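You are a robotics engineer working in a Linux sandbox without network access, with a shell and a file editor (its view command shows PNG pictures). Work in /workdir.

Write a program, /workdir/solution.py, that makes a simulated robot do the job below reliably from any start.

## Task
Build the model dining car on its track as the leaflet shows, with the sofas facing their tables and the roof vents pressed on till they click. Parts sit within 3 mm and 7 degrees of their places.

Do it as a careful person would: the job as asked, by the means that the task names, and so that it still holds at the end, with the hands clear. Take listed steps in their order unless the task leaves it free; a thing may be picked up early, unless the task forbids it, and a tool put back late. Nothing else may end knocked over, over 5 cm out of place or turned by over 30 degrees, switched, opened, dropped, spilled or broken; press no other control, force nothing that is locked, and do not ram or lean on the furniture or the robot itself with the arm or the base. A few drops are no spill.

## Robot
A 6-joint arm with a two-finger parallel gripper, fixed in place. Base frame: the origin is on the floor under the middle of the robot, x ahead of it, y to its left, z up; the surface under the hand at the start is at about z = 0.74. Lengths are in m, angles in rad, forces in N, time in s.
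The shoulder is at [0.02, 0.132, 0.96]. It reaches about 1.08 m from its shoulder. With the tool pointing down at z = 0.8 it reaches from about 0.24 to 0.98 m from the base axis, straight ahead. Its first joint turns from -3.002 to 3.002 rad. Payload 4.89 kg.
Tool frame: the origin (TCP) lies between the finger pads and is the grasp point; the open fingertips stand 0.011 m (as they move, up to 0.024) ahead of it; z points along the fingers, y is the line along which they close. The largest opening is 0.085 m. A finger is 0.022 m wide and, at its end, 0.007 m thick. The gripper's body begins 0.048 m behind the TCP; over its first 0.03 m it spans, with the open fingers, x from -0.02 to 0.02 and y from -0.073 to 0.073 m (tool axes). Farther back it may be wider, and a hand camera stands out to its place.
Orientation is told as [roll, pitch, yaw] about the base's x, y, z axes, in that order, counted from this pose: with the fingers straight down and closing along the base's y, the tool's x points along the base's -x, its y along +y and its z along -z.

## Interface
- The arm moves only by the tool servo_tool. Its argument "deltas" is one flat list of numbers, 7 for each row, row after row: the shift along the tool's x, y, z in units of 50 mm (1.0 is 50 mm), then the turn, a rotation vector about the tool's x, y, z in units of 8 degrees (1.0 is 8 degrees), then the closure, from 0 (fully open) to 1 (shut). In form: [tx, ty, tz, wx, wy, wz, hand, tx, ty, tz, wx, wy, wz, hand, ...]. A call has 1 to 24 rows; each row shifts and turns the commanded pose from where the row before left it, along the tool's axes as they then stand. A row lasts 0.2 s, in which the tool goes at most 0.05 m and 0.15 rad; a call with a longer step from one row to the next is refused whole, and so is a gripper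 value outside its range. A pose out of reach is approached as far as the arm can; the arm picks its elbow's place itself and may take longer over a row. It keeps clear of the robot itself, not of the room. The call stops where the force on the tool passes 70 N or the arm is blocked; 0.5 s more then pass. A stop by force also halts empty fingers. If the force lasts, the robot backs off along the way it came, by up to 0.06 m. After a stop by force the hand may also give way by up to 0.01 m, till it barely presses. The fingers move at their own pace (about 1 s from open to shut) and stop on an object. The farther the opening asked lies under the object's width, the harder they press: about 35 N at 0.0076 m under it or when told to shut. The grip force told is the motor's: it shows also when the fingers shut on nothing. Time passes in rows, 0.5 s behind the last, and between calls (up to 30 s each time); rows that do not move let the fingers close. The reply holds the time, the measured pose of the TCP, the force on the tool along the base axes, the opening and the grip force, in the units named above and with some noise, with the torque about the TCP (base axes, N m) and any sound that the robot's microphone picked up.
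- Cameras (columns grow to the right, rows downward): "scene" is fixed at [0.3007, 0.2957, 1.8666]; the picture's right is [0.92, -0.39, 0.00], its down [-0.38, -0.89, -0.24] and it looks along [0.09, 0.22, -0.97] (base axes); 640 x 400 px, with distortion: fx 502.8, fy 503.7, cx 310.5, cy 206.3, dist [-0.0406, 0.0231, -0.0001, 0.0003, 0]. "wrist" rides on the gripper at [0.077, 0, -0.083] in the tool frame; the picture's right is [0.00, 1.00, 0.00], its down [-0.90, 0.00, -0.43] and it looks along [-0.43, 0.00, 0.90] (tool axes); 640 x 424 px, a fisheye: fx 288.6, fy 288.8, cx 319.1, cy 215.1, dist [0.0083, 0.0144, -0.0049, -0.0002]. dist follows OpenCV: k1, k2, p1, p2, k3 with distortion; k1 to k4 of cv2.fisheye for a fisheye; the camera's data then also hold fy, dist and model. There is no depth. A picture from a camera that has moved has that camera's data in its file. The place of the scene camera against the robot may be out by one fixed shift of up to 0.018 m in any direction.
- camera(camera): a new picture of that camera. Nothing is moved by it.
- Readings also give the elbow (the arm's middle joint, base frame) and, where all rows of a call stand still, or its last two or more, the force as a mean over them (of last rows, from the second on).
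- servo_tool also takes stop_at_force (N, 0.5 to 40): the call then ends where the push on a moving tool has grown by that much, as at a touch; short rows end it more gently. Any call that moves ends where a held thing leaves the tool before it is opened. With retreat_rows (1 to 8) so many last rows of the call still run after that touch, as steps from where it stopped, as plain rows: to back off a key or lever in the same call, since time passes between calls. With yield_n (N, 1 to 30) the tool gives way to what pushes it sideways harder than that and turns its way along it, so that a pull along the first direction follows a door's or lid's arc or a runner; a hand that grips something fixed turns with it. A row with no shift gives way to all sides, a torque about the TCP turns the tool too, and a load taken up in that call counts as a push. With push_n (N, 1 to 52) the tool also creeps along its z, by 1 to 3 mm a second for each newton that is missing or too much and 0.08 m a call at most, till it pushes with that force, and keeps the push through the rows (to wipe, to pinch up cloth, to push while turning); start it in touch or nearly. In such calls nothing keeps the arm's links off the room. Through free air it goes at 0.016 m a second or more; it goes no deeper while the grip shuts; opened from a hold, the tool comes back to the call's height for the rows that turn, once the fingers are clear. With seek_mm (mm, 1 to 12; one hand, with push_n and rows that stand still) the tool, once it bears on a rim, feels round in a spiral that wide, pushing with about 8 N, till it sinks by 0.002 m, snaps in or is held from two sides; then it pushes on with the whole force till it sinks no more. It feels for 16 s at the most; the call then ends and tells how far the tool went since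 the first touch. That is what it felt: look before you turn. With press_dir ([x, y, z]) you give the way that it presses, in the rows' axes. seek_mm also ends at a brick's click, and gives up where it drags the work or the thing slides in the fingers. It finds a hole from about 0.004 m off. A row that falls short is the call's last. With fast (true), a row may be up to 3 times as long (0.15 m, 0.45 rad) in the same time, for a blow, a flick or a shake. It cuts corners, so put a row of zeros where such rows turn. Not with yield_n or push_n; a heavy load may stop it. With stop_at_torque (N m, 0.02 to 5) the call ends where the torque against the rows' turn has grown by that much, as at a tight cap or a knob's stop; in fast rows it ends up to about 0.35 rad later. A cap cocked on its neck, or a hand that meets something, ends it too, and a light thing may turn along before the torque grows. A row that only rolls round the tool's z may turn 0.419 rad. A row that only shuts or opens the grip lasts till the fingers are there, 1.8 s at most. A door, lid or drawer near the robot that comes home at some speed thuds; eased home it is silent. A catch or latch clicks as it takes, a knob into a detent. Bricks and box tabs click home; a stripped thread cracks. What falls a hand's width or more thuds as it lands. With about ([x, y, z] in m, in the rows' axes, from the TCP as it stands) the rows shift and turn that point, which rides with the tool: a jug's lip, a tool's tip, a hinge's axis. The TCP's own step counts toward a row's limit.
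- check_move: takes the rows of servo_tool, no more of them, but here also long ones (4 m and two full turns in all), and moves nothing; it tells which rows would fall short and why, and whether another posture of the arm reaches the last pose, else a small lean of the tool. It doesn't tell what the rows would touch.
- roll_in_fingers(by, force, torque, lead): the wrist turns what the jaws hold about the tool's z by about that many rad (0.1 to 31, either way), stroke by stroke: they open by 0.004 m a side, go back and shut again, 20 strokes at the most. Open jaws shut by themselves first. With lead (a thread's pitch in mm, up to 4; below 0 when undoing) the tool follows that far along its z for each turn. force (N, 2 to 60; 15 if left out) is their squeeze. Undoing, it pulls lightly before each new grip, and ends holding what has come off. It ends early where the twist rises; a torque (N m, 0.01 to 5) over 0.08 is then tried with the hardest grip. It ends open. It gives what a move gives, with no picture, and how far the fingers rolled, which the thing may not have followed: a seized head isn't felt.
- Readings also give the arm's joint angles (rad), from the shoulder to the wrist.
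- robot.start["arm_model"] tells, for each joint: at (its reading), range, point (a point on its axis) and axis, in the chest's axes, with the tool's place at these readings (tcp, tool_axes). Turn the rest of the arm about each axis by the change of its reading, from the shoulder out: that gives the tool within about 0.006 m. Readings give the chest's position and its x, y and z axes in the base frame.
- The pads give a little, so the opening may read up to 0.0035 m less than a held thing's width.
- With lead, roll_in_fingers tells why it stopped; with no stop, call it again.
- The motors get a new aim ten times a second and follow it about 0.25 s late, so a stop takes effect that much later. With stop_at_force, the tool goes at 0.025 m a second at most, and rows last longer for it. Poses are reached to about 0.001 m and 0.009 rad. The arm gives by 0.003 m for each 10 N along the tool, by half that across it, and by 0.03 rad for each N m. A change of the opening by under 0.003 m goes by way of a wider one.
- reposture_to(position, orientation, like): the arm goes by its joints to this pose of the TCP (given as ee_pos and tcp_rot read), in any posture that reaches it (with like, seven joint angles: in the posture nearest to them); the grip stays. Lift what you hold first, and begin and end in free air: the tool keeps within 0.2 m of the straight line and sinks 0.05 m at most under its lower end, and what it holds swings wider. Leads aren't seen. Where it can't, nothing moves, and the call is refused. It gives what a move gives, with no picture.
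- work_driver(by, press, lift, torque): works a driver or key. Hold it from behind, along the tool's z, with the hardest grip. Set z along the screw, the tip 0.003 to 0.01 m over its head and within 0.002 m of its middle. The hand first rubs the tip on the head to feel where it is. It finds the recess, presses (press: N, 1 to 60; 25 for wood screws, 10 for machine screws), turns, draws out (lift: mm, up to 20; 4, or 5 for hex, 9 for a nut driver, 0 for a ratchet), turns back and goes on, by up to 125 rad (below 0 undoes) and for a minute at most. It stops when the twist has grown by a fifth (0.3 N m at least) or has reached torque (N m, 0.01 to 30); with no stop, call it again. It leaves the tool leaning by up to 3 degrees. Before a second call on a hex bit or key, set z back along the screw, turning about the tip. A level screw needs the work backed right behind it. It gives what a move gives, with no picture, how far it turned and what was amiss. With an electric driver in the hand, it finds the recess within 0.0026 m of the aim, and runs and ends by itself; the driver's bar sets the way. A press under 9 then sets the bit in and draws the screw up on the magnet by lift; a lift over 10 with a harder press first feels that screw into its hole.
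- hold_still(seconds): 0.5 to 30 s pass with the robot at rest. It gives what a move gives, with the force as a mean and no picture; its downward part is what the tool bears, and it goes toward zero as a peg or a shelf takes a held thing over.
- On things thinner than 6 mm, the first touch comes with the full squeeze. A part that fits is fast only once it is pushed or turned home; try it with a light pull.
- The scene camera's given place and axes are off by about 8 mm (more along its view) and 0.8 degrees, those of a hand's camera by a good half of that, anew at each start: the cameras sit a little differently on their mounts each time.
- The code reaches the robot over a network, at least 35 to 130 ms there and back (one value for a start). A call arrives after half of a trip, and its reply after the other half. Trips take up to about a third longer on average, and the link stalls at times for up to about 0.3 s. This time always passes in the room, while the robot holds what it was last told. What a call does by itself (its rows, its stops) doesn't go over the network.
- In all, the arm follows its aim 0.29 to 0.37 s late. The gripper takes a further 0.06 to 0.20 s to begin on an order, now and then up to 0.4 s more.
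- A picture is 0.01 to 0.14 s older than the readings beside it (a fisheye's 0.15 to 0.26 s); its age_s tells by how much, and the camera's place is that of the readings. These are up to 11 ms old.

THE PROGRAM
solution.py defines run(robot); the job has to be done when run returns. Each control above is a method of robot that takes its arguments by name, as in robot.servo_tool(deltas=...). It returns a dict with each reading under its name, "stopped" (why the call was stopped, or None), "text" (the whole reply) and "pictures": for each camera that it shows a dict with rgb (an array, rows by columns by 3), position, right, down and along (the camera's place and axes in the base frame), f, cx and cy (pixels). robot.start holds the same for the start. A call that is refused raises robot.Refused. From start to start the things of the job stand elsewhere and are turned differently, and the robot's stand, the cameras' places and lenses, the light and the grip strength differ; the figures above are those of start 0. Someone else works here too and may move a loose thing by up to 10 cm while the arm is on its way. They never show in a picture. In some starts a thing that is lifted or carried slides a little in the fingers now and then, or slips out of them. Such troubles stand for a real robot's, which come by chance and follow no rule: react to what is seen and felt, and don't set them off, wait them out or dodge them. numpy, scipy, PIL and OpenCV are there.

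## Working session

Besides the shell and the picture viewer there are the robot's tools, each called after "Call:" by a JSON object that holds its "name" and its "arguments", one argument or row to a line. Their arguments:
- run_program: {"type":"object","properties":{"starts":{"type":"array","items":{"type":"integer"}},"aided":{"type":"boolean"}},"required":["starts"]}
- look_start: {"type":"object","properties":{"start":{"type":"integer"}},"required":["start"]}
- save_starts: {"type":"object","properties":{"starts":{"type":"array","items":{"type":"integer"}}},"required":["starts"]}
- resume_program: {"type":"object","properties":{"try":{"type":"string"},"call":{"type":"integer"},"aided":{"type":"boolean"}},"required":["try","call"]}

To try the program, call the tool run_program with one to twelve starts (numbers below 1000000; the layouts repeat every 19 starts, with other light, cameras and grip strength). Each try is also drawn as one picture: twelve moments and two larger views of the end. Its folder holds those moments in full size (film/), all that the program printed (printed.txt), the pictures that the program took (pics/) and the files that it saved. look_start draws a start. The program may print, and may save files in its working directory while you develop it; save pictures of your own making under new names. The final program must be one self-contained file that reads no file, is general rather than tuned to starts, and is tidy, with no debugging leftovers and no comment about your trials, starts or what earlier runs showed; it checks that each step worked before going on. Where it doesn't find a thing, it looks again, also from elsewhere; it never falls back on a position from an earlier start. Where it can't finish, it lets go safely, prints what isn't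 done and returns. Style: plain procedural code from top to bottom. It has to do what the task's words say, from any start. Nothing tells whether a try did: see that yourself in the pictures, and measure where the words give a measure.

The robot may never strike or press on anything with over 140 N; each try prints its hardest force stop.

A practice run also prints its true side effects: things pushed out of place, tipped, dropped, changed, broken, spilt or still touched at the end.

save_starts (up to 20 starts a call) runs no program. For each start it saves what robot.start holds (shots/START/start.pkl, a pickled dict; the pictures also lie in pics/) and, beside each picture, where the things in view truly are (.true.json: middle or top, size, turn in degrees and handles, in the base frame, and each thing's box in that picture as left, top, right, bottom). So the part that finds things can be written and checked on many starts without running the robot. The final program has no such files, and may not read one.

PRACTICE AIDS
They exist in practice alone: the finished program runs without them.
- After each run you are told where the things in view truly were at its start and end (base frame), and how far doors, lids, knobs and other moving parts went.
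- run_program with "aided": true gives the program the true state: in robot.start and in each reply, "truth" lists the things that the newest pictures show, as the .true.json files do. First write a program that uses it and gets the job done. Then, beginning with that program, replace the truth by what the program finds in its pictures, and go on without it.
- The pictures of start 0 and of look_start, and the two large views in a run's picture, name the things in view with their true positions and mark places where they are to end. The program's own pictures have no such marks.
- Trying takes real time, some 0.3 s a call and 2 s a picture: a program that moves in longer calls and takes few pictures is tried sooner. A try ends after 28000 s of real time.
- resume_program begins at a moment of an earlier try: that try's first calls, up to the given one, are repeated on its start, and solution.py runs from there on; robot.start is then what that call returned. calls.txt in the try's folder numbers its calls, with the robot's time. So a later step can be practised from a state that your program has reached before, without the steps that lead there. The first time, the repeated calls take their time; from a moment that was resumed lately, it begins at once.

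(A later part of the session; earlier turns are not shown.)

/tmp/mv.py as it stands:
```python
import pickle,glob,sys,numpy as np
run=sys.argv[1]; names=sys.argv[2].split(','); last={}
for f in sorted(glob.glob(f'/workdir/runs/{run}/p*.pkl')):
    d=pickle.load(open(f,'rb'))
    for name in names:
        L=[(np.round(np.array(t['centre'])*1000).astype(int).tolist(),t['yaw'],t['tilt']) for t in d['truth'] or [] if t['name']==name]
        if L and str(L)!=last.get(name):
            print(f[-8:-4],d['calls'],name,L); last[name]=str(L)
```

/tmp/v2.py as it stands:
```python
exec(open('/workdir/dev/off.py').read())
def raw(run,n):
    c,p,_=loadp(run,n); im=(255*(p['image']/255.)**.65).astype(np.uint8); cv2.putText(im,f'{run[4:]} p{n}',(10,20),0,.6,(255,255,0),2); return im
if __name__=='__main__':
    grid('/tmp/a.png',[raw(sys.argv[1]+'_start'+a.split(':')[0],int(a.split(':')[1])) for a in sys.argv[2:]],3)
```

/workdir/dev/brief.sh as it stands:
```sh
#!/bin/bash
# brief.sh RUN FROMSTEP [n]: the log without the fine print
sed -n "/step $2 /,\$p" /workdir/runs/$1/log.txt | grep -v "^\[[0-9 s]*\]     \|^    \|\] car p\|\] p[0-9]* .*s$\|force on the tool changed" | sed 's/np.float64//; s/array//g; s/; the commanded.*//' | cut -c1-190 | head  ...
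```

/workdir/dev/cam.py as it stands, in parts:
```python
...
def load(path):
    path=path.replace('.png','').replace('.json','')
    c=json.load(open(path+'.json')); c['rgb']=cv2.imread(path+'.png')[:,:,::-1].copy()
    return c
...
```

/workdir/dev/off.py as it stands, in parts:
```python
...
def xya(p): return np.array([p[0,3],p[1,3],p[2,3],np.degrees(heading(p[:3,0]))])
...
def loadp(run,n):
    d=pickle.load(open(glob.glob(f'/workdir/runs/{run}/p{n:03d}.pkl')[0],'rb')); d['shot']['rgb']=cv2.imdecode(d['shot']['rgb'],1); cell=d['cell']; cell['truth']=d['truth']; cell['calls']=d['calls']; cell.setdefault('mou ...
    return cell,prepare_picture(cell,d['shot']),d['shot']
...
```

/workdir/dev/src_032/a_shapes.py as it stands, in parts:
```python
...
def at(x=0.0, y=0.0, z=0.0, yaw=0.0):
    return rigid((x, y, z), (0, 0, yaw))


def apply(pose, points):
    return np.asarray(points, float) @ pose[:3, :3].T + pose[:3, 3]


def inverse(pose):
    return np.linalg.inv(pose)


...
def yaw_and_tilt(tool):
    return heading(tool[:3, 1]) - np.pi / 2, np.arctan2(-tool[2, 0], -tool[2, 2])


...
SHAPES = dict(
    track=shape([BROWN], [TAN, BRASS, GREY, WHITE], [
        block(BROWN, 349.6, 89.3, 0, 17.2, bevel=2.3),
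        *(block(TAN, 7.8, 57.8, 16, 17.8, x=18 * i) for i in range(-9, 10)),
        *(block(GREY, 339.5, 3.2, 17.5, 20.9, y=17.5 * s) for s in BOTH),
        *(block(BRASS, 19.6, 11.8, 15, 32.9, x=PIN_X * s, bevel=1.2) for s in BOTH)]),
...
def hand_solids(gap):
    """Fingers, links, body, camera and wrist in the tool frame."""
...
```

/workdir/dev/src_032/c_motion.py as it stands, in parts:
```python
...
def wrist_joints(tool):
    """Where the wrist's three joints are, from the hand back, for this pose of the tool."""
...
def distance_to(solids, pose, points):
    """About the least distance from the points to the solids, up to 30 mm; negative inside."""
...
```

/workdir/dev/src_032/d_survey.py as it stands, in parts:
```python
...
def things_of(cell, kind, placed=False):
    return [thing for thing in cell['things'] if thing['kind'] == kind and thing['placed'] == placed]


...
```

View /tmp/a.png

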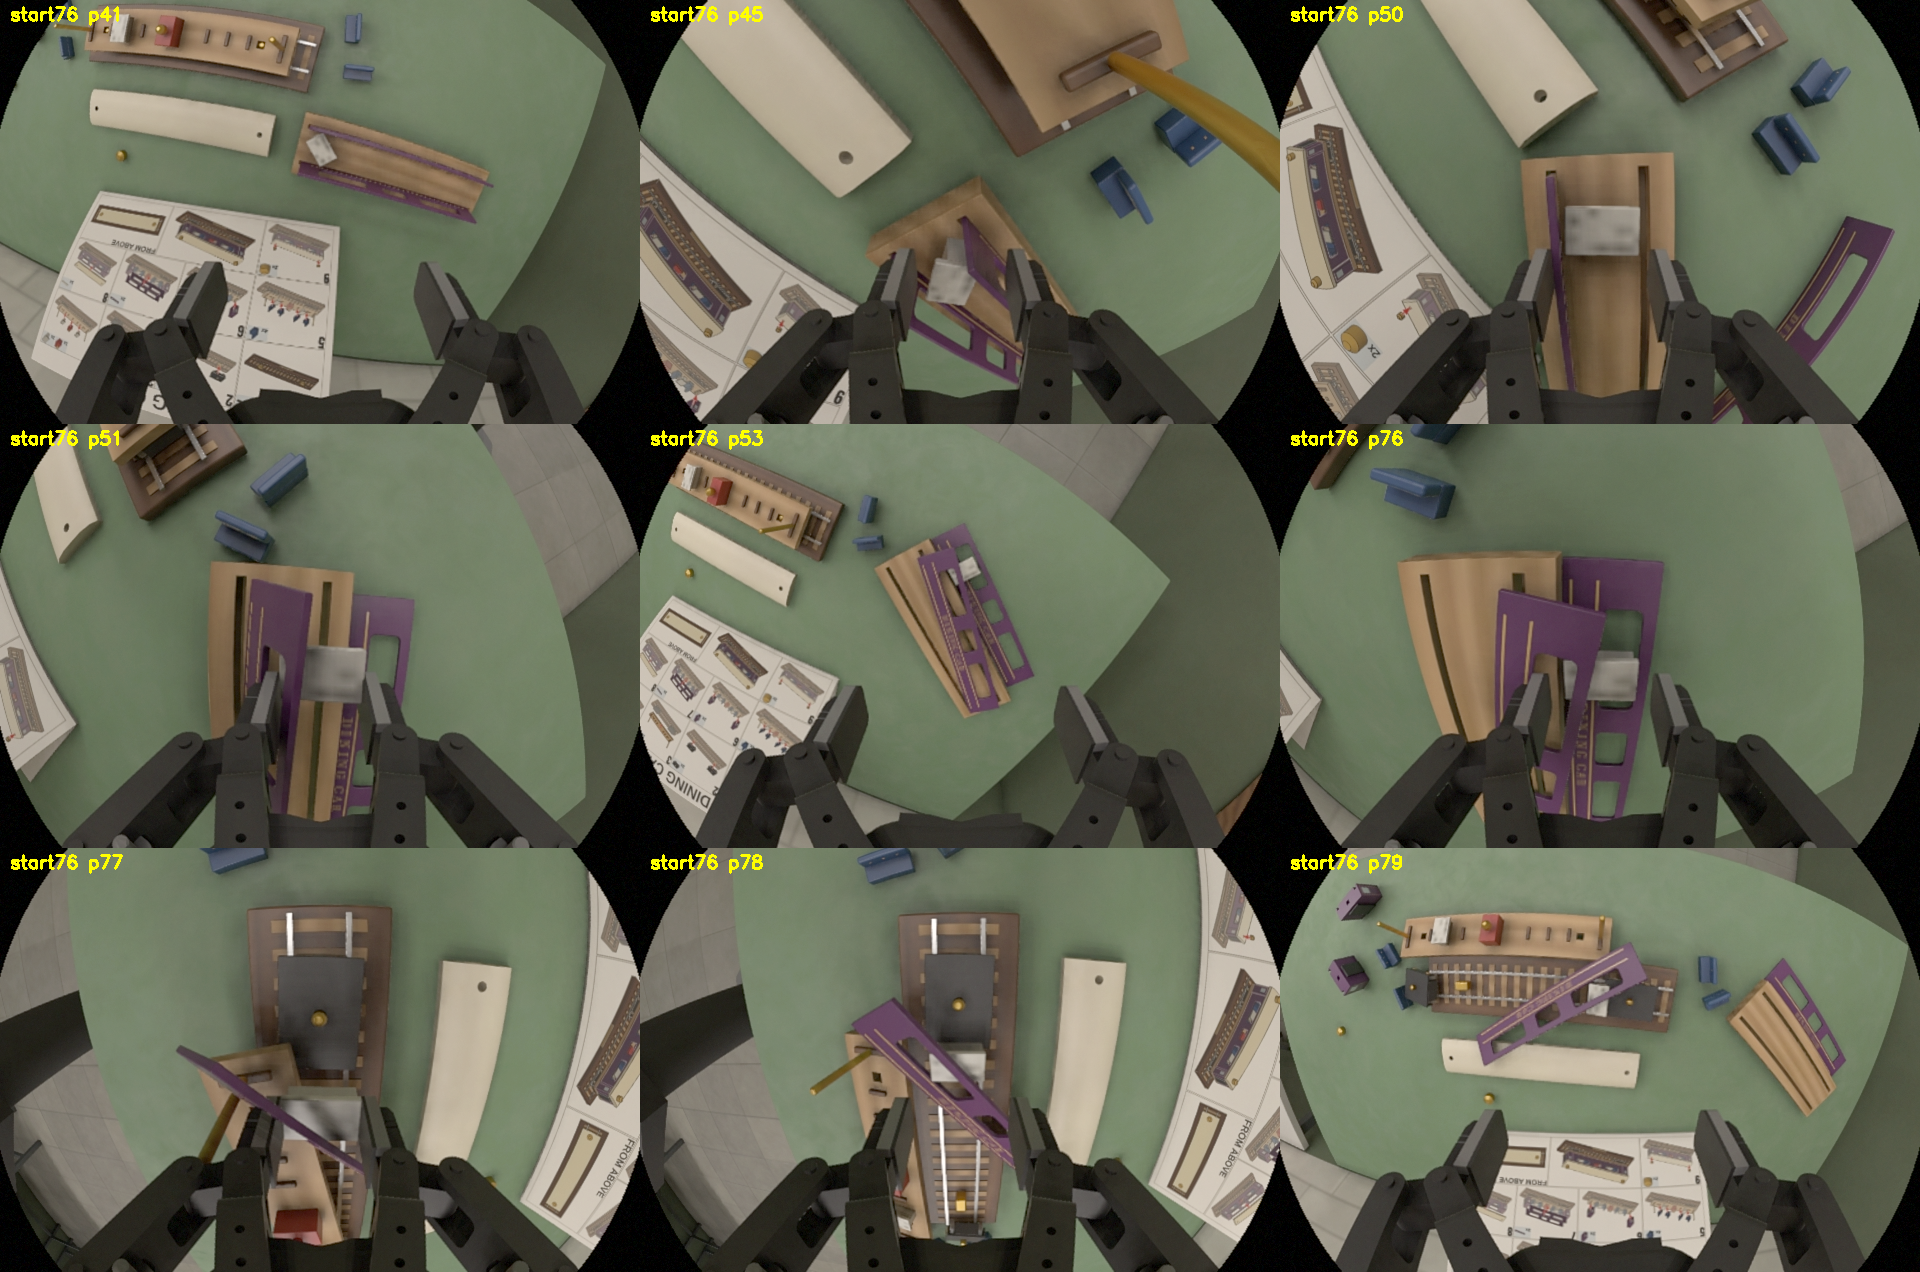

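```bash
cd /workdir; grep -n "test drops" runs/032_start79/log.txt; python /tmp/mv.py 032_start79 'model table' | head -30; dev/brief.sh 032_start79 6 70
```

```text
1:[0 0s] test drops at steps [8, 10, 12]
p002 2 model table [([704, 412, 750], -143.0, 0), ([505, 615, 750], 87.0, 0)]
p036 136 model table [([665, 78, 821], -90.0, 0), ([505, 615, 750], 87.0, 0)]
p037 142 model table [([665, 77, 803], -90.0, 0), ([505, 615, 750], 87.0, 0)]
p040 156 model table [([665, 77, 803], -90.0, 0), ([665, 223, 822], -90.0, 0)]
p041 162 model table [([665, 77, 803], -90.0, 0), ([666, 221, 803], -90.0, 0)]
p064 280 model table [([666, 79, 803], -90.0, 0), ([665, 222, 817], -90.0, 7)]
p065 285 model table [([666, 79, 803], -90.0, 0), ([666, 223, 819], -90.0, 8)]
p067 295 model table [([666, 79, 803], -90.0, 0), ([666, 222, 818], -90.0, 7)]
p068 300 model table [([666, 79, 803], -90.0, 0), ([665, 223, 819], -90.0, 8)]
p069 305 model table [([666, 79, 803], -90.0, 0), ([667, 223, 819], -90.0, 9)]
p070 310 model table [([666, 79, 803], -90.0, 0), ([666, 224, 820], -90.0, 13)]
p071 317 model table [([666, 79, 803], -90.0, 0), ([559, 214, 805], -120.0, 14)]
p072 326 model table [([666, 79, 803], -90.0, 0), ([559, 216, 750], -119.0, 0)]
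p120 562 model table [([666, 79, 803], -90.0, 0), ([560, 216, 751], -119.0, 4)]
p127 584 model table [([666, 79, 803], -90.0, 0), ([560, 217, 750], -119.0, 0)]
[162 366s] ===== step 6 sofa (46, 0, 53, 0) real 601
[166 374s] found sofa [ 494.58 -229.61  740.53   75.7 ] tilt 0 TRUE d [ 0.4  0.6 -0.9] yaw -104.0 tilt 0
[166 374s] grip of 12 0.5s None
[166 374s] grip of 2175 1.8s ('SHIFT', [-104.0, 0.0], 36, np.int64(47), ([-11.56,  -0.  ,  24.9 ]), 'cost 3.2', 'stretch 379')
[175 393s] pick p043 gap 36.0 F [-0.17 -0.08  0.02] [-0.7   0.    0.17 -0.    4.   -0.  ] TRUE d [0.3 0.6 0.1] yaw -104.0 tilt 0
[184 417s] set down [ 484.22 -130.2   740.62    0.32] tilt 0 track [ 280.37 -180.29    0.09]
[194 442s] LOCATE p045-048 100s [ 484.51 -129.83  740.55   -0.  ] -> (([ 484.66, -129.84,  740.55,    0.39]), 'tilt 0', (1.8855787746624157), 'TRUE d [ 0.3 -0.2 -0.9] yaw -179.0 tilt 0')
[194 442s] found sofa [ 484.66 -129.84  740.55    0.39] tilt 0 TRUE d [ 0.3 -0.2 -0.9] yaw -179.0 tilt 0
[194 442s] grip of 12 0.1s ('fit', [-180.0, 0.0], 36, 47, ([ 0.  ,  0.  , 25.92]), 'cost 4.6', 'stretch 327')
[202 481s] pick p049 gap 36.0 F [ 0.03 -0.04 -0.1 ] [-0.78  0.    0.03  0.    2.    0.  ] TRUE d [ 0.5  0.3 -0.9] yaw -179.0 tilt 0
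[207 498s] in hand p050 [-0.13  0.03  2.79  0.02 -0.7  -0.13] gap 36.0 SLID TRUE d [-0.17 -0.62  1.21] tilt 1
[208 500s] hover [-0.38 -0.25  9.23  0.02  0.7  -2.38] TRUE d [ 0.5  0.1 -1.2] yaw 90.0 tilt 1
[213 509s] lower -> 0.93
[216 513s] CHECK p051 sofa True vs seat [-0.36  0.14 -3.58] TRUE d [ 0.9  0.1 -0.9] yaw 90.0 tilt 0
[216 513s] ===== step 7 sofa (98, 0, 53, 3.141592653589793) real 838
[219 520s] found sofa [ 536.54 -303.73  740.53  -94.88] tilt 0 TRUE d [ 0.5 -0.3 -0.9] yaw 85.0 tilt 0
[219 520s] grip of 12 0.1s ('fit', [-95.0, 0.0], 36, 47, ([ 0.  ,  0.  , 25.92]), 'cost 2.1', 'stretch 452')
[226 535s] pick p053 gap 35.9 F [-0.06 -0.15 -0.16] [-0.03  0.   -0.25  0.    3.    0.  ] TRUE d [ 1.2 -0.1  0.1] yaw 86.0 tilt 0
[230 548s] in hand p054 [-0.36  0.01 -0.    0.02 -0.36 -0.21] gap 35.9  TRUE d [-0.22 -0.37  0.44] tilt 0
[231 551s] hover [ 0.25  0.25  9.1   1.98 -1.36  3.14] TRUE d [ 0.7  0.2 -0. ] yaw -90.0 tilt 0
[233 556s] lower -> 0.10
[236 559s] CHECK p055 sofa True vs seat [ 0.15  0.28 -0.41] TRUE d [ 0.7  0.4 -0.9] yaw -90.0 tilt 0
[236 559s] ===== step 8 sofa (-46, 0, 53, 3.141592653589793) real 888
[240 567s] found sofa [493.01 484.43 740.53 148.44] tilt 0 TRUE d [-0.  -0.4 -0.9] yaw -31.0 tilt 0
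[240 567s] grip of 12 0.1s ('fit', [-32.0, -0.0], 36, 47, ([ 0.  ,  0.  , 25.92]), 'cost 1.4', 'stretch 538')
[247 582s] pick p057 gap 35.9 F [-0.08  0.2   0.26] [-0.33  0.   -0.65  0.   -2.    0.  ] TRUE d [0.8 0.4 0.1] yaw -32.0 tilt 0
[248 586s] TEST DROP sofa [589.61 323.62 797.34 115.71] track [-173.46  -74.93   56.8 ]
[250 588s] MISHAP sofa it slipped out of the fingers (next t12) tool [589.39 324.19 822.6  115.77] line ['insert', 'travel', 'partial', 'set_opening', 'g', 'g', 'follow', 'note_reading', 'no
[260 612s] LOCATE p058-061 115s [589.51 323.82 797.34 115.77] -> (([593.57, 320.45, 740.55, 123.73]), 'tilt 0', (1.8103923058175238), 'TRUE d [ 0.4 -0.5 -0.9] yaw -56.0 tilt 0')
[260 612s] found sofa [593.57 320.45 740.55 123.73] tilt 0 TRUE d [ 0.4 -0.5 -0.9] yaw -56.0 tilt 0
[260 612s] grip of 12 0.2s ('fit', [-56.0, -0.0], 36, 47, ([ 5.  ,  0.  , 25.92]), 'cost 4.5', 'stretch 510')
[268 651s] pick p062 gap 35.9 F [ 0.   -0.13 -0.08] [-0.49  0.   -0.47  0.    2.    0.  ] TRUE d [0.5 0.4 0.1] yaw -57.0 tilt 0
[271 657s] in hand p063 [-0.88  0.03 -0.02 -0.04 -0.72  0.11] gap 35.9  TRUE d [0.66 0.76 0.38] tilt 0
[276 664s] hover [1.16 0.22 8.55 3.96 1.73 3.97] TRUE d [ 1.   0.5 -1.5] yaw -90.0 tilt 0
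[278 668s] lower -> 5.65
[280 670s] in hand p064 [-0.08  0.05  1.31 -0.05  0.1   0.05] gap 35.9 SLID TRUE d [0.14 0.   0.62] tilt 0
[281 672s] hover [ 0.27  0.1   8.8  -3.09 -3.38  2.22] TRUE d [-0.  -0.1 -0.7] yaw -90.0 tilt 0
[283 675s] lower -> 7.20
[285 677s] in hand p065 [ 0.01  0.01 -0.   -0.03  0.05  0.09] gap 35.9  TRUE d [0.73 0.51 0.27] tilt 0
[286 679s] hover [-0.01 -0.07  9.2  -3.12 -3.43  1.72] TRUE d [ 0.8  0.6 -1.1] yaw -90.0 tilt 0
[288 683s] lower -> 7.80
[290 684s] in hand p066 [-0.    0.02  0.   -0.03  0.06  0.06] gap 35.9  TRUE d [0.53 0.5  0.07] tilt 0
[291 687s] hover [ 0.29  0.18  9.96 -0.14  5.51 -6.29] TRUE d [-0.   0.7 -0.9] yaw -91.0 tilt 0
[293 691s] lower -> 3.76
[295 693s] in hand p067 [-0.01 -0.03 -0.   -0.03  0.04  0.14] gap 35.9  TRUE d [0.72 0.98 0.24] tilt 0
[296 695s] hover [ 0.29 -0.13  9.14  6.81  1.49  3.85] TRUE d [ 0.2  0.8 -1.1] yaw -90.0 tilt 0
[298 699s] lower -> 7.25
[300 700s] in hand p068 [-0.02  0.    0.   -0.04 -0.03  0.12] gap 35.9  TRUE d [0.95 0.02 0.17] tilt 0
[301 703s] hover [-0.2   0.25  9.32 -3.22 -1.49 -5.07] TRUE d [ 0.1  0.4 -0.2] yaw -91.0 tilt 0
[303 706s] lower -> 7.72
[305 708s] in hand p069 [ 0.01  0.02  0.   -0.05 -0.02  0.15] gap 35.9  TRUE d [0.29 0.73 0.58] tilt 0
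[306 710s] hover [ 0.23 -0.17  9.9   5.74 -3.46  3.7 ] TRUE d [ 0.4  0.4 -0.8] yaw -90.0 tilt 0
[308 714s] lower -> 7.20
[310 715s] in hand p070 [ 0.01  0.01  0.   -0.04  0.01  0.1 ] gap 35.9  TRUE d [0.84 0.46 0.38] tilt 0
[311 718s] hover [ 0.7  -0.48  9.31 -3.3  -1.5   3.55] TRUE d [ 0.2  1.  -0.2] yaw -90.0 tilt 0
[313 722s] lower -> 6.01
[314 723s] MISHAP sofa it would not go in (next t13) tool [664.99 202.09 838.4   89.99] line ['insert', 'insert']
[323 744s] set down [544.19 190.1  742.16  60.15] tilt 0 track [ -39.93 -120.34    1.62]
[333 769s] LOCATE p072-075 63s [544.53 190.17 740.53  60.  ] -> (([544.2 , 190.68, 740.55,  59.63]), 'tilt 0', (1.8381685152514091), 'TRUE d [-0.2  0.3 -0.9] yaw -120.0 tilt 0')
[333 769s] found sofa [544.2  190.68 740.55  59.63] tilt 0 TRUE d [-0.2  0.3 -0.9] yaw -120.0 tilt 0
[333 769s] grip of 12 0.2s ('fit', [-120.0, -0.0], 36, 47, ([ 0.  ,  0.  , 25.92]), 'cost 2.5', 'stretch 406')
[341 807s] pick p076 gap 35.8 F [0.16 0.01 0.11] [-0.12  0.    0.03  0.    2.    0.  ] TRUE d [0.9 0.5 0.1] yaw -120.0 tilt 0
[344 812s] in hand p077 [-0.06  0.08 -0.01 -0.03  0.32  0.  ] gap 35.8  TRUE d [0.29 0.52 0.12] tilt 0
[345 814s] hover [-0.06  0.3   9.23  2.97 -4.32 -0.29] TRUE d [ 0.7  0.4 -0.2] yaw -90.0 tilt 0
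[347 820s] lower -> 0.03
[350 823s] CHECK p078 sofa True vs seat [ 0.43 -0.06 -0.28] TRUE d [ 0.6 -0.3 -0.9] yaw -90.0 tilt 0
[350 823s] ===== step 9 sofa (-98, 0, 53, 0) real 1328
[353 831s] found sofa [656.88 629.12 740.53  88.2 ] tilt 0 TRUE d [ 0.1 -0.1 -0.9] yaw -92.0 tilt 0
[353 831s] grip of 12 0.1s ('fit', [88.0, 0.0], 36, 47, ([ 0.  ,  0.  , 25.92]), 'cost 2.2', 'stretch 758')
[360 845s] pick p080 gap 35.8 F [-0.11  0.15  0.19] [ 0.2   0.   -0.45  0.    3.    0.  ] TRUE d [ 1.2 -0.2  0.1] yaw -91.0 tilt 0
```

```bash
cd /workdir; grep -n "test drops" runs/032_start73/log.txt; dev/brief.sh 032_start73 2 110 | cut -c1-170
```

```text
1:[0 0s] test drops at steps [5, 2, 16]
[72 174s] ===== step 2 floor (0, 0, 43, 0) real 281
[75 180s] p024 [ 458.   80.  947. -170.] 3.3s +roof(321,-164,90|1.55)
[75 180s] found floor [459.25  79.42 740.5   95.17] tilt 0 TRUE d [ 0.8  0.6 -1. ] yaw -85.0 tilt 0
[75 180s] grip of 20 0.1s ('fit', [-85.0, 0.0], 58, 69, ([ 0.  ,  0.  , 21.24]), 'cost 1.4', 'stretch 288')
[82 197s] pick p025 gap 58.0 F [ 0.09 -0.11  0.4 ] [-0.15  0.    0.06  0.   -1.    0.  ] TRUE d [-0.5  0.6 -1. ] yaw -85.0 tilt 0
[83 200s] TEST DROP floor [550.18  96.53 804.8  -89.27] track [  2.87 -14.5   64.3 ]
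[85 203s] MISHAP floor it slipped out of the fingers (next t04) tool [549.57  96.65 826.1   90.79] line ['insert', 'travel', 'partial', 'set_opening', 'g', 'g', 'follow',
[94 226s] p029 [520.  73. 990. -40.] 3.2s +roof(659,56,89|1.53) -roof(321,-164,90|1.55)
[94 226s] LOCATE p026-029 153s [549.68  96.53 804.8  -89.21] -> (([495.17,  95.45, 749.25, -90.23]), 'tilt 17', (1.7965826354544), 'TRUE d [ 0.7  0.5 -1. ] yaw -90.0 tilt
[94 226s] found floor [495.17  95.45 749.25 -90.23] tilt 17 TRUE d [ 0.7  0.5 -1. ] yaw -90.0 tilt 17
[94 226s] grip of 20 0.0s None
[94 226s] grip of 367 0.1s ('SHIFT', [-0.0, 0.0], 6, np.int64(17), ([-137.5 ,   -1.85,   74.64]), 'cost 13.3', 'stretch 369')
[103 274s] pick p030 gap 5.9 F [ 0.01 -0.16 -0.06] [ 0.    0.   -0.49  0.    0.   -0.  ] TRUE d [ 0.5  0.1 -1. ] yaw -90.0 tilt 17
[104 278s] SOUND thud
[106 279s] p031 [ 463.  237.  870. -180.] 3.5s -table(379,75,54|1.89)
[113 302s] set down [445.92  80.98 748.14  89.89] tilt 1 track [  18.37 -118.77    7.64]
[124 331s] p035 [463.  45. 990. -79.] 8.0s +sofa(433,275,-142|1.74) -sofa(391,269,142|1.76)
[124 331s] LOCATE p032-035 183s [444.69  79.35 740.5   90.03] -> (([458.7 ,  78.62, 740.5 , -97.95]), 'tilt 0', (1.9707219247629204), 'TRUE d [ 0.3  0.4 -1. ] yaw 82.0 ti
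[124 331s] found floor [458.7   78.62 740.5  -97.95] tilt 0 TRUE d [ 0.3  0.4 -1. ] yaw 82.0 tilt 0
[124 331s] grip of 20 0.2s ('fit', [-98.0, -0.0], 58, 69, ([ 0.  ,  0.  , 21.24]), 'cost 1.6', 'stretch 287')
[132 380s] pick p036 gap 58.0 F [-0.1  -0.05  0.29] [-0.07  0.    0.26  0.   -4.    0.  ] TRUE d [1.  0.5 0. ] yaw 82.0 tilt 0
[133 382s] STOPPED stopped in row 8: the held thing left the tool
[133 382s] MISHAP floor it slipped out of the fingers (next t06) tool [495.07  86.05 820.7   85.12] line ['insert', 'insert', 'travel', 'g', 'g', 'follow', 'note_reading'
[144 408s] LOCATE p037-040 144s [494.87  85.92 799.2  -94.88] -> (([460.25,  79.16, 740.5 , -97.84]), 'tilt 0', (2.0288891597524046), 'TRUE d [-0.2  0.8 -1. ] yaw 82.0 ti
[144 408s] found floor [460.25  79.16 740.5  -97.84] tilt 0 TRUE d [-0.2  0.8 -1. ] yaw 82.0 tilt 0
[144 408s] grip of 20 0.2s ('fit', [-98.0, -0.0], 58, 69, ([ 0.  ,  0.  , 21.24]), 'cost 1.6', 'stretch 289')
[152 457s] pick p041 gap 57.9 F [0.13 0.05 0.  ] [-0.01  0.    0.36  0.    2.    0.  ] TRUE d [ 0.7  0.3 -1. ] yaw 82.0 tilt 0
[154 460s] in hand p042 [-0.05  0.22  0.02 -0.09 -0.96  4.44] gap 57.9  TRUE d [ 1.03 -0.01  0.8 ] tilt 0
[155 464s] hover [ 0.33  0.02 12.88  0.1  -0.95 -0.09] TRUE d [ 0.3  0.9 -0.9] yaw 90.0 tilt 0
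[157 470s] lower -> -0.32
[160 474s] CHECK p043 floor True vs seat [-0.08 -0.36  1.05] TRUE d [ 0.7  0.5 -1. ] yaw 90.0 tilt 0
[160 474s] ===== step 3 counter (0, 0, 53, 0) real 952
[163 482s] found counter [437.33 536.39 740.5   -0.84] tilt 0 TRUE d [ 0.7  0.6 -0.7] yaw -1.0 tilt 0
[163 482s] grip of 24 0.4s ('fit', [-1.0, 0.0], 36, 47, ([ 0.  ,  0.  , 28.92]), 'cost 1.1', 'stretch 544')
[170 496s] pick p045 gap 35.7 F [ 0.15  0.04 -0.05] [0.17 0.   0.09 0.   3.99 0.  ] TRUE d [0.6 0.5 0.3] yaw -1.0 tilt 0
[173 504s] in hand p046 [-0.25  0.14  5.08  0.06 -6.55 -0.15] gap 35.7 SLID TRUE d [ 0.87 -0.08 -0.14] tilt 1
[175 508s] hover [ 0.33 -0.17  8.82 -2.06 -0.55 -1.82] TRUE d [-0.4  0.8  0.4] yaw -90.0 tilt 0
[177 513s] lower -> -0.38
[180 517s] CHECK p047 counter True vs seat [-0.33 -0.31  2.34] TRUE d [ 0.3  1.3 -0.7] yaw -90.0 tilt 0
[180 517s] ===== step 4 table (72, 0, 53, 0) real 1000
[183 524s] found table [446.3  353.83 740.5   15.87] tilt 0 TRUE d [ 0.7  1.2 -1.1] yaw -164.0 tilt 0
[183 524s] grip of 24 0.2s ('fit', [16.0, 0.0], 36, 47, ([ 0.  ,  0.  , 29.92]), 'cost 1.2', 'stretch 410')
[190 538s] pick p049 gap 35.6 F [-0.04 -0.03  0.16] [-0.02  0.   -0.01  0.    2.    0.  ] TRUE d [ 0.5  0.7 -0.1] yaw -164.0 tilt 0
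[192 544s] in hand p050 [ 0.11  0.26  0.   -0.09  0.26 -0.02] gap 35.6  TRUE d [-0.76 -0.7   0.52] tilt 0
[194 547s] hover [ 0.24 -0.2   8.7  -2.09 -0.26 -1.99] TRUE d [ 0.2  1.3 -0.8] yaw -90.0 tilt 0
[196 552s] lower -> -0.10
[199 556s] CHECK p051 table True vs seat [-0.47 -0.34  2.07] TRUE d [ 0.1  0.9 -1.1] yaw -90.0 tilt 0
[199 556s] ===== step 5 table (-72, 0, 53, 0) real 1041
[216 598s] p057 [ 768. -223. 1045.  164.] 1.4s +vent(697,-141,6|1.71) -vent(697,-141,-0|1.73)
[226 624s] p061 [ 586. -341. 1045. -135.] 1.6s +vent(700,-142,-0|1.11) -vent(697,-140,6|1.71)
[233 641s] p063 [ 757. -258. 1045. -124.] 1.8s +vent(697,-140,-0|1.67) -vent(700,-142,-0|1.11)
[246 677s] p068 [ 667.  443. 1046.  139.] 3.8s +sofa(427,-138,-106|1.46) -sofa(427,-135,-110|1.61)
[256 707s] LOCATE p070-073 46s [464.68  99.36 740.5  -89.97] -> None
[277 794s] LOCATE p074-082 115s [734.68  99.48 740.5  -89.97] -> None
[286 827s] LOCATE p083-086 48s [524.51 479.38 740.5  -89.97] -> None
[295 866s] LOCATE p087-090 58s [ 524.85 -280.62  740.5   -89.97] -> None
[302 903s] STOPPED stopped in row 11: the force on the tool passed its limit at 78 N (the readings are from after the stop)
[302 903s] MISHAP table the arm did not get to where it had to go (next t10) tool [ 838.47  360.85 1001.4    63.98] line ['g', 'find_part', 'g', 'locate', 'look_from', 't
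[305 910s] p093 [ 465.  100. 1047. -168.] 2.5s +roof(321,-171,90|1.54) -vent(607,-151,-6|1.63) -vent(697,-140,-0|1.67)
[307 916s] p094 [ 735.  100. 1045. -172.] 1.9s +vent(714,-143,-6|1.57)
[309 922s] p095 [ 525.  480. 1047. -138.] 1.5s -roof(658,56,89|1.53)
[312 930s] p096 [ 526. -280. 1045.  152.] 1.6s -sofa(427,-135,-109|1.46) -vent(714,-143,-6|1.57)
[318 946s] p098 [ 769. -222. 1045.  164.] 1.3s +vent(714,-144,6|1.53)
[320 952s] p099 [ 525.   39. 1045. -101.] 1.0s -sofa(434,274,-141|1.74) -vent(714,-144,6|1.53)
[325 963s] p101 [ 584.  420. 1046.  -70.] 1.4s +table(630,231,93|1.50) +sofa(434,274,-143|1.62)
[327 969s] found table [630.11 230.91 740.5   92.54] tilt 0 TRUE d [-197.1 -196.9   -1.1] yaw -105.0 tilt 180
[327 969s] grip of 24 0.5s None
[327 969s] grip of 2780 5.8s ('SHIFT', [3.0, -15.0], 24, np.int64(35), ([ 0.  , -6.04, 37.94]), 'cost 7.5', 'stretch 576')
[329 981s] MISHAP table the arm did not get to where it had to go (next t11) tool [ 646.37  236.55  849.   -176.16] line ['g', 'g', 'pick_up', 'travel']
[330 983s] MISHAP table the arm did not get to where it had to go (next t12) tool [ 631.87  227.55  845.   -160.69] line ['g', 'find_part', 'look_at', 'look_from', 'trave
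[331 985s] MISHAP table the arm did not get to where it had to go (next t13) tool [ 624.57  228.75  842.2  -160.81] line ['g', 'find_part', 'look_at', 'look_from', 'trave
[334 988s] found table [630.11 230.91 740.5   92.54] tilt 0 TRUE d [-197.1 -196.9   -1.1] yaw -105.0 tilt 180
[334 988s] grip of 24 0.8s None
[334 988s] grip of 2780 8.5s ('SHIFT', [3.0, -15.0], 24, np.int64(35), ([ 0.  , -6.04, 37.94]), 'cost 7.5', 'stretch 576')
[338 1003s] MISHAP table it could not be taken (next t14) tool [ 641.67  231.55  797.2  -177.08] line ['g', 'g', 'pick_up']
[369 1120s] LOCATE p105-117 163s [630.11 230.91 740.5   92.54] -> None
[373 1145s] p119 [ 734.   99. 1045. -172.] 1.6s +vent(720,-147,-6|1.51)
[378 1160s] p121 [ 524. -280. 1046.  152.] 1.8s -vent(720,-147,-6|1.51)
[389 1188s] p125 [ 794.   39. 1045. -103.] 1.0s -sofa(435,274,-141|1.62)
[392 1194s] p126 [ 585.  419. 1045.  -70.] 2.1s +sofa(434,274,-140|1.68)
[395 1203s] p127 [ 586. -341. 1045. -135.] 2.1s -roof(321,-171,90|1.54)
[401 1221s] p129 [ 757. -257. 1046. -124.] 1.4s -sofa(434,274,-141|1.68)
[403 1228s] p130 [ 404.  161. 1045.  127.] 2.0s +sofa(433,274,-142|1.87)
[413 1256s] p134 [ 667.  444. 1045.  139.] 7.7s -sofa(572,-310,129|1.79)
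[416 1266s] p135 [ 735. -171. 1046.   93.] 3.7s +sofa(571,-310,129|1.79)
[425 1290s] LOCATE p136-139 40s [464.68  99.36 740.5  -89.97] -> None
[439 1349s] LOCATE p140-145 78s [734.68  99.48 740.5  -89.97] -> None
[448 1383s] LOCATE p146-149 48s [524.51 479.38 740.5  -89.97] -> None
[452 1411s] MISHAP table the arm did not get to where it had to go (next t15) tool [583.27 122.85 905.7   45.81] line ['g', 'find_part', 'g', 'locate', 'look_from', 'trav
[453 1417s] MISHAP table the arm did not get to where it had to go (next t16) tool [ 466.27   97.65 1042.1  -167.39] line ['g', 'find_part', 'search_table', 'overview', '
[455 1418s] p151 [ 464.  100. 1046. -168.] 2.1s +roof(321,-171,90|1.60) +end(629,-245,2|1.74) -sofa(434,275,-139|1.87) -end(635,-226,4|1.76)
[457 1424s] p152 [ 735.  100. 1045. -172.] 3.7s +vent(720,-147,-6|1.53) -end(629,-245,2|1.74)
[463 1440s] p154 [ 525. -280. 1047.  152.] 1.6s +end(629,-245,1|1.81)
[473 1464s] p157 [ 525.   39. 1045. -101.] 1.0s -vent(723,-150,-6|1.53)
[475 1469s] p158 [ 796.   39. 1045. -103.] 0.8s -sofa(506,347,-65|1.91)
[478 1475s] p159 [ 584.  419. 1046.  -70.] 1.8s +sofa(506,347,-69|1.69) +sofa(434,274,-143|1.66)
[481 1484s] p160 [ 584. -341. 1046. -136.] 1.1s +vent(721,-147,6|1.42) -roof(321,-171,90|1.60) -sofa(434,274,-143|1.66)
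[484 1492s] p161 [ 734.  317. 1046.  -82.] 2.6s +sofa(434,275,-139|1.36)
[487 1501s] p162 [ 758. -257. 1045. -124.] 1.8s -sofa(506,346,-66|1.69) -sofa(434,275,-139|1.36)
[490 1509s] p163 [ 404.  160. 1046.  127.] 1.3s +sofa(505,346,-65|1.89) +sofa(435,276,38|1.66)
[497 1528s] p166 [ 465. -220. 1045.   80.] 3.5s -vent(720,-147,6|1.42)
[501 1538s] p167 [ 666.  444. 1045.  139.] 1.2s -sofa(572,-310,129|1.79)
[503 1545s] p168 [ 735. -171. 1045.   93.] 1.5s +sofa(571,-310,129|1.80)
[512 1569s] LOCATE p169-172 32s [464.68  99.36 740.5  -89.97] -> None
[529 1626s] LOCATE p173-178 58s [734.68  99.48 740.5  -89.97] -> None
[538 1656s] LOCATE p179-182 36s [524.51 479.38 740.5  -89.97] -> None
[561 1740s] LOCATE p183-192 102s [ 524.85 -280.62  740.5   -89.97] -> None
[581 1818s] LOCATE p193-200 79s [794.53 429.5  740.5  -89.97] -> None
[598 1892s] LOCATE p201-207 84s [ 794.82 -230.5   740.5   -89.97] -> None
[599 1903s] fix [-0.4   4.11 -6.61  2.95 -0.32  9.02] [-0.23 -0.65  0.  ] [ 76.87  -0.   -83.07] table 740.50 real 2705
```

```bash
cd /workdir; ls runs/032_start73 | grep -v "^p[0-9]\|^t[0-9]\|^s[0-9]"; sed -n '294,306p' runs/032_start73/calls.txt | cut -c1-300; python /tmp/mv.py 032_start73 'leaflet,wall rack,rack,carriage floor' | head -40; python - <<'E'
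import pickle
d=pickle.load(open('/workdir/runs/032_start73/p002.pkl','rb'))
for t in d['truth']: print(t['name'],t['centre'],t.get('size'),t.get('yaw'))
E
```

```text
calls.txt
film
film.png
log.txt
pics
printed.txt
solution.py
294 865.5 s servo_tool
295 865.6 s camera
296 887.3 s servo_tool
297 888.5 s servo_tool
298 888.5 s camera
299 895.0 s servo_tool
300 897.2 s servo_tool
301 897.3 s camera
302 903.2 s servo_tool
303 908.9 s servo_tool
304 910.0 s servo_tool
305 910.1 s camera
306 915.5 s servo_tool
p002 3 carriage floor [([460, 80, 781], -85.0, 0)]
p026 88 carriage floor [([484, 96, 788], -90.0, 17)]
p031 106 carriage floor [([367, 159, 792], -143.0, 23)]
p032 117 carriage floor [([459, 79, 781], 82.0, 0)]
p037 137 carriage floor [([460, 80, 781], 82.0, 0)]
p042 154 carriage floor [([565, 100, 845], 90.0, 0)]
p043 160 carriage floor [([565, 100, 824], 90.0, 0)]
p047 180 carriage floor [([564, 100, 824], 90.0, 0)]
p093 305 carriage floor [([435, 104, 757], 88.0, 110)]
p102 327 carriage floor [([432, 105, 757], 87.0, 110)]
p144 437 carriage floor [([431, 103, 757], 85.0, 110)]
p146 441 carriage floor [([430, 104, 757], 85.0, 110)]
p179 532 carriage floor [([429, 103, 757], 85.0, 110)]
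p184 543 carriage floor [([429, 104, 757], 85.0, 110)]
p190 557 carriage floor [([429, 103, 757], 85.0, 110)]
bogie [0.504, 0.443, 0.755] [0.066, 0.046, 0.03] -97.0
bogie [0.443, -0.229, 0.755] [0.066, 0.046, 0.03] -114.0
carriage floor [0.46, 0.08, 0.781] [0.3, 0.058, 0.083] -85.0
model sofa [0.506, 0.347, 0.754] [0.018, 0.036, 0.029] 115.0
model sofa [0.39, 0.27, 0.754] [0.018, 0.036, 0.029] -40.0
model sofa [0.572, -0.31, 0.754] [0.018, 0.036, 0.029] -51.0
model sofa [0.428, -0.134, 0.754] [0.018, 0.036, 0.029] 70.0
model table [0.447, 0.355, 0.75] [0.024, 0.036, 0.021] -164.0
model table [0.38, 0.075, 0.75] [0.024, 0.036, 0.021] -127.0
model counter [0.438, 0.537, 0.759] [0.022, 0.036, 0.039] -1.0
carriage end [0.483, -0.322, 0.765] [0.029, 0.058, 0.05] 25.0
carriage end [0.635, -0.222, 0.765] [0.029, 0.058, 0.05] -174.0
window wall [0.66, 0.394, 0.771] [0.262, 0.004, 0.05] -86.0
window wall [0.709, 0.398, 0.771] [0.262, 0.004, 0.05] -86.0
carriage roof [0.659, 0.057, 0.748] [0.306, 0.058, 0.015] -91.0
roof vent [0.697, -0.14, 0.747] [0.017, 0.017, 0.015] 70.0
```

```bash
cd /workdir; python /tmp/v2.py 032 73:24 73:29 73:30 73:31 73:90 73:91 73:92 73:93 73:94
```

```text
(no output)
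```

View /tmp/a.png

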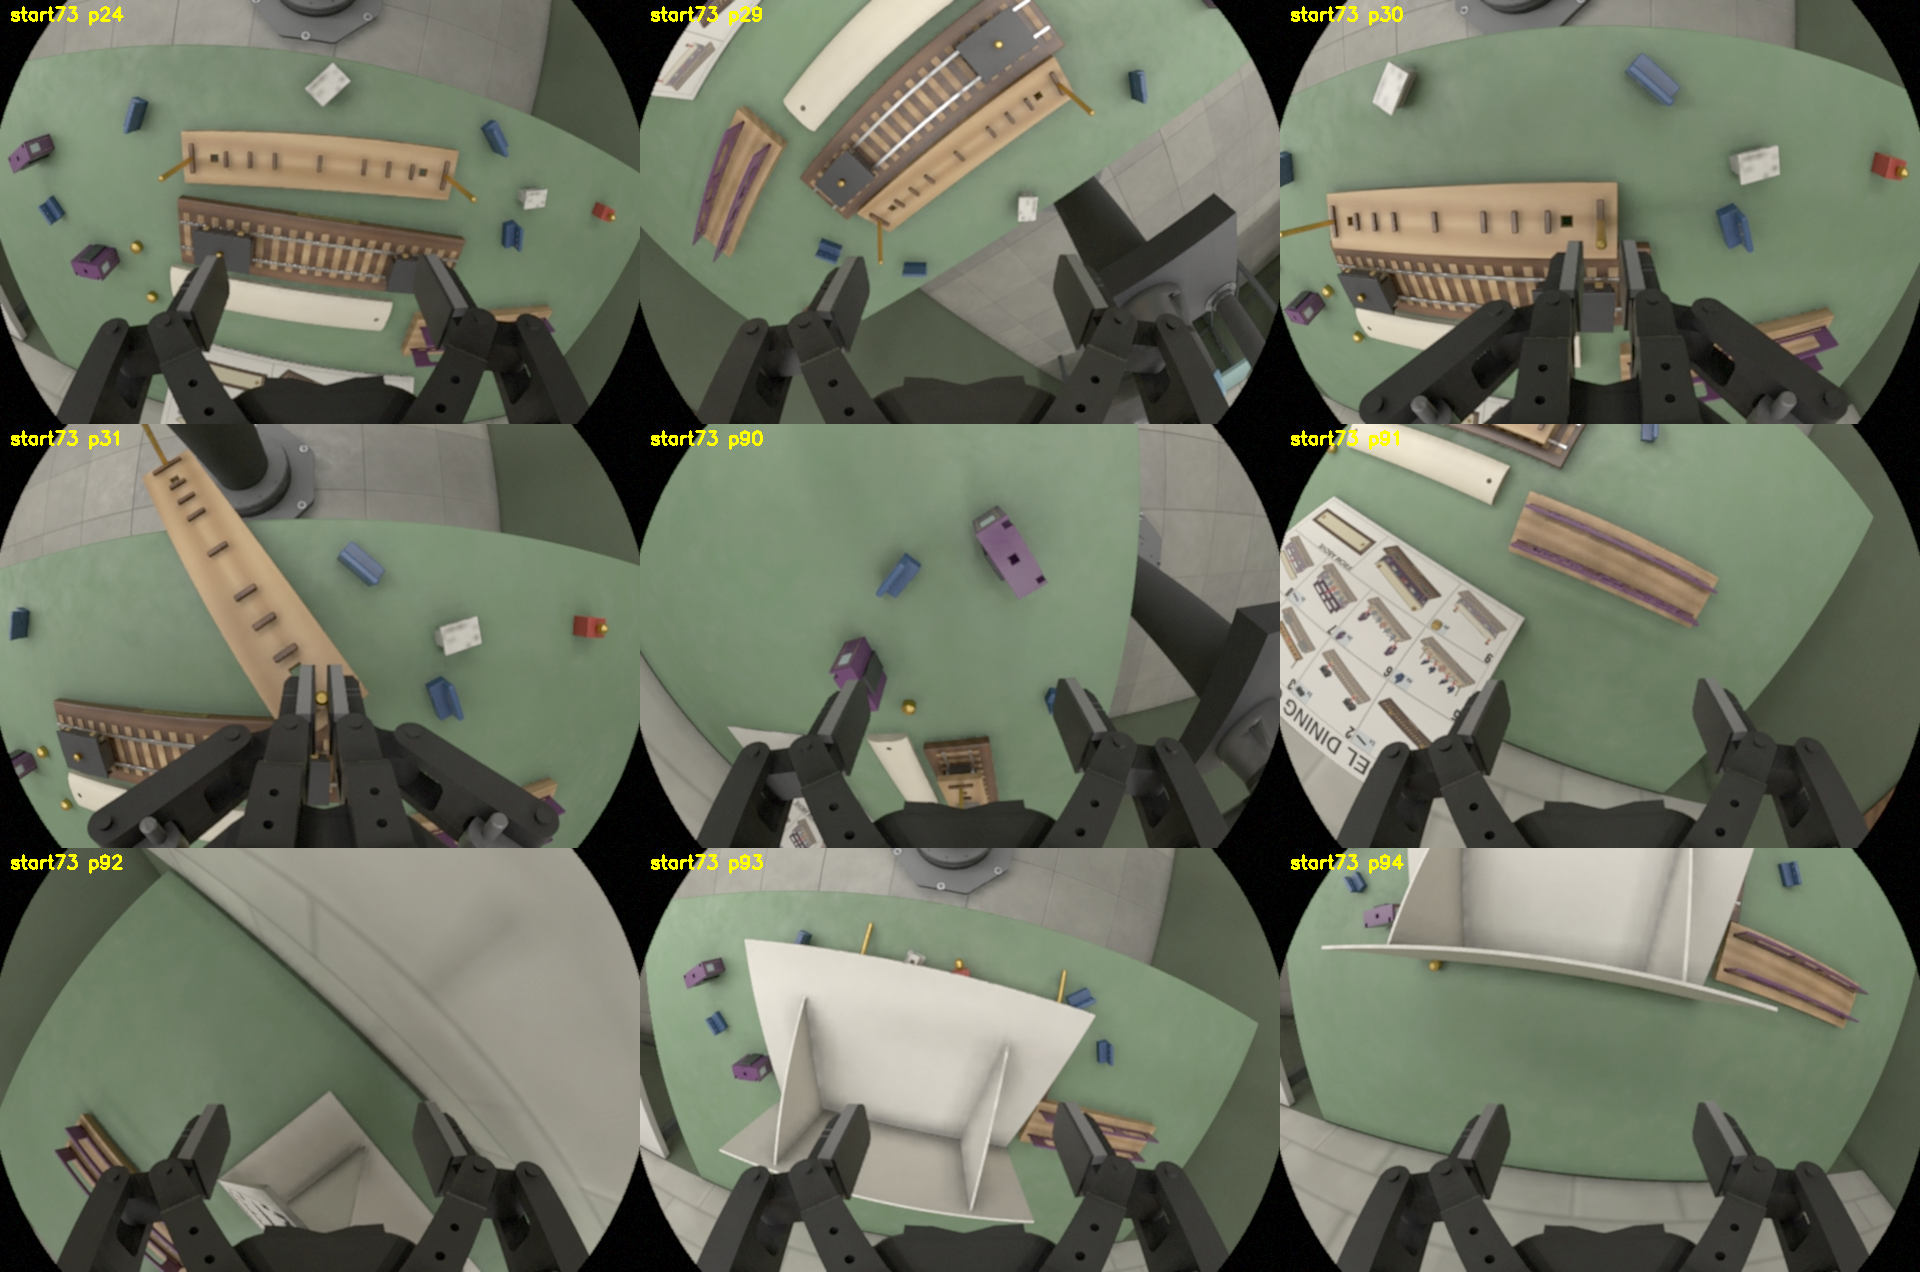

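```bash
cd /workdir; cat dev/off.py; cat > /tmp/q.py <<'E'
exec(open('/workdir/dev/off.py').read())
c,p,_=loadp('032_start73',92)
T=c['track']['pose']
L=things_of(c,'leaflet',True)[0]
print('leaflet in track',xya(inverse(T)@L['pose']))
tool=c['tool']; print(xya(tool), np.degrees(yaw_and_tilt(tool)), 'in leaflet frame', apply(inverse(L['pose']),tool[:3,3]), apply(inverse(L['pose']),wrist_joints(tool)))
pts=apply(L['pose'],SHAPES['leaflet']['cloud'])
for dz in range(0,200,20): print(dz, distance_to(hand_solids(85),at(z=dz)@tool,pts), [round(np.linalg.norm(pts-j,axis=1).min()) for j in wrist_joints(at(z=dz)@tool)])
E
python /tmp/q.py; ls runs/032_start73/film; cat runs/032_start73/printed.txt | tail -30 | cut -c1-250
```

```text
# offline helpers: loads the program's source into this namespace
import sys,time,glob,pickle,json; sys.path.insert(0,'/workdir/dev')
for _f in sorted(glob.glob('/workdir/dev/src/[a-y]*.py')): exec(compile(open(_f).read(),_f,'exec'))
import cam
np.set_printoptions(precision=2,suppress=True,linewidth=200)
FIX0=rigid((.12,.29,-6.45),(-2.4e-3,-6.37e-3,3.44e-3))
def toolof(r):
    t=at(*np.array(r['ee_pos'])*1000); t[:3,:3]=Rotation.from_euler('xyz',r['tcp_rot']).as_matrix()@np.diag([-1,1,-1]); return t
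MOUNT=rigid((77,0,-83),np.array([-348.6,-348.8,1543.8])/1000)
def newcell(r,fix=np.eye(4),gap=85): return {'mount':MOUNT,'held':None,'tool':toolof(r),'gap':gap,'camera fix':fix,'table':740.,'things':[],'table tone':np.array([-.2,-.35,4.4])}
COL=np.array([(0,0,0),(0,110,0),(70,70,70),(150,150,150),(255,255,255),(230,190,130),(120,60,20),(0,60,255),(200,0,255),(255,230,0),(255,0,0)],np.uint8)
def draw(cell,pic,things,z=1,im=None,col=(0,255,255)):
    if im is None: im=cv2.resize((255*(pic['image']/255.)**.65).astype(np.uint8),None,fx=z,fy=z,interpolation=cv2.INTER_CUBIC)
    for t in things:
        p,_,_=visible_edges(SHAPES[t['kind']]['solids'],apply(inverse(t['pose']),camera_pose(cell,pic)[:3,3]))
        for u in (project(cell,pic,apply(t['pose'],p))+.5)*z-.5: cv2.circle(im,(int(u[0]*16),int(u[1]*16)),8+2*z,col,-1,cv2.LINE_AA,4)
    return im
def grid(n,a,k=3):
    a=a+[a[0]*0]*(-len(a)%k); cam.save(n,np.vstack([np.hstack(a[i:i+k]) for i in range(0,len(a),k)]))
def xya(p): return np.array([p[0,3],p[1,3],p[2,3],np.degrees(heading(p[:3,0]))])
KIND={'bogie':'bogie','carriage floor':'floor','model sofa':'sofa','model table':'table','model counter':'counter','carriage end':'end','window wall':'wall','carriage roof':'roof','roof vent':'vent'}
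def loadp(run,n):
    d=pickle.load(open(glob.glob(f'/workdir/runs/{run}/p{n:03d}.pkl')[0],'rb')); d['shot']['rgb']=cv2.imdecode(d['shot']['rgb'],1); cell=d['cell']; cell['truth']=d['truth']; cell['calls']=d['calls']; cell.setdefault('mount',MOUNT)
    return cell,prepare_picture(cell,d['shot']),d['shot']
def v6(p): return np.r_[p[:3,3],turn_of(p)*1000]
def errdraw(cell,pic,thing,pose=None,z=3,box=None,size=600):
    pose=thing['pose'] if pose is None else pose
    e=find_edges(cell,pic,thing,pose,1.5); r,_=edge_errors(cell,e,pose,pose); uv=project(cell,pic,apply(pose,e['points']))
    ctr=(uv.min(0)+uv.max(0))/2 if box is None else np.array(box)
    if z is None: z=size/(np.ptp(uv,axis=0).max()+24)
    M=np.array([[z,0,size/2-z*ctr[0]],[0,z,size/2-z*ctr[1]]])
    im=cv2.warpAffine((255*(pic['image']/255.)**.6).astype(np.uint8),M,(size,size),flags=cv2.INTER_CUBIC)
    for u,x,w in zip(uv,r,e['weights']):
        p=M@[*u,1]; cv2.circle(im,(int(p[0]*16),int(p[1]*16)),20,(0,0,255) if w<0.1 else (0,255,255) if abs(x)<0.4 else (255,0,0),-1,cv2.LINE_AA,4)
    return im
leaflet in track [ -6.88 234.84   0.    -6.5 ]
[997.77 297.55 988.3   44.67] [-135.22  -28.71] in leaflet frame [-212.31  175.43  247.8 ] [[-121.19  103.26  460.06]
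 [-102.25   13.06  421.26]
 [  28.89   40.59  421.26]]
0 15.496546945077398 [208, 213, 196]
20 20.398428989349725 [228, 229, 213]
40 22.88445402583403 [247, 245, 231]
60 27.70997394240976 [267, 262, 249]
80 30.0 [287, 279, 267]
100 30.0 [306, 297, 285]
120 30.0 [326, 315, 304]
140 30.0 [346, 333, 323]
160 30.0 [366, 351, 342]
180 30.0 [386, 370, 361]
00_0s.png
01_44s.png
02_114s.png
03_170s.png
04_272s.png
05_403s.png
06_640s.png
07_903s.png
08_1121s.png
09_1317s.png
10_1651s.png
11_1903s.png
The floor: it slipped out of the fingers.
The floor: it slipped out of the fingers.
The table: the arm did not get to where it had to go.
The table: the arm did not get to where it had to go.
The table: the arm did not get to where it had to go.
The table: the arm did not get to where it had to go.
The table: it could not be taken.
The table: the arm did not get to where it had to go.
The table: the arm did not get to where it had to go.
Not finished: no table was found. Not in place: table, sofa, sofa, sofa, sofa, end, end, wall, wall, roof, vent, vent
```

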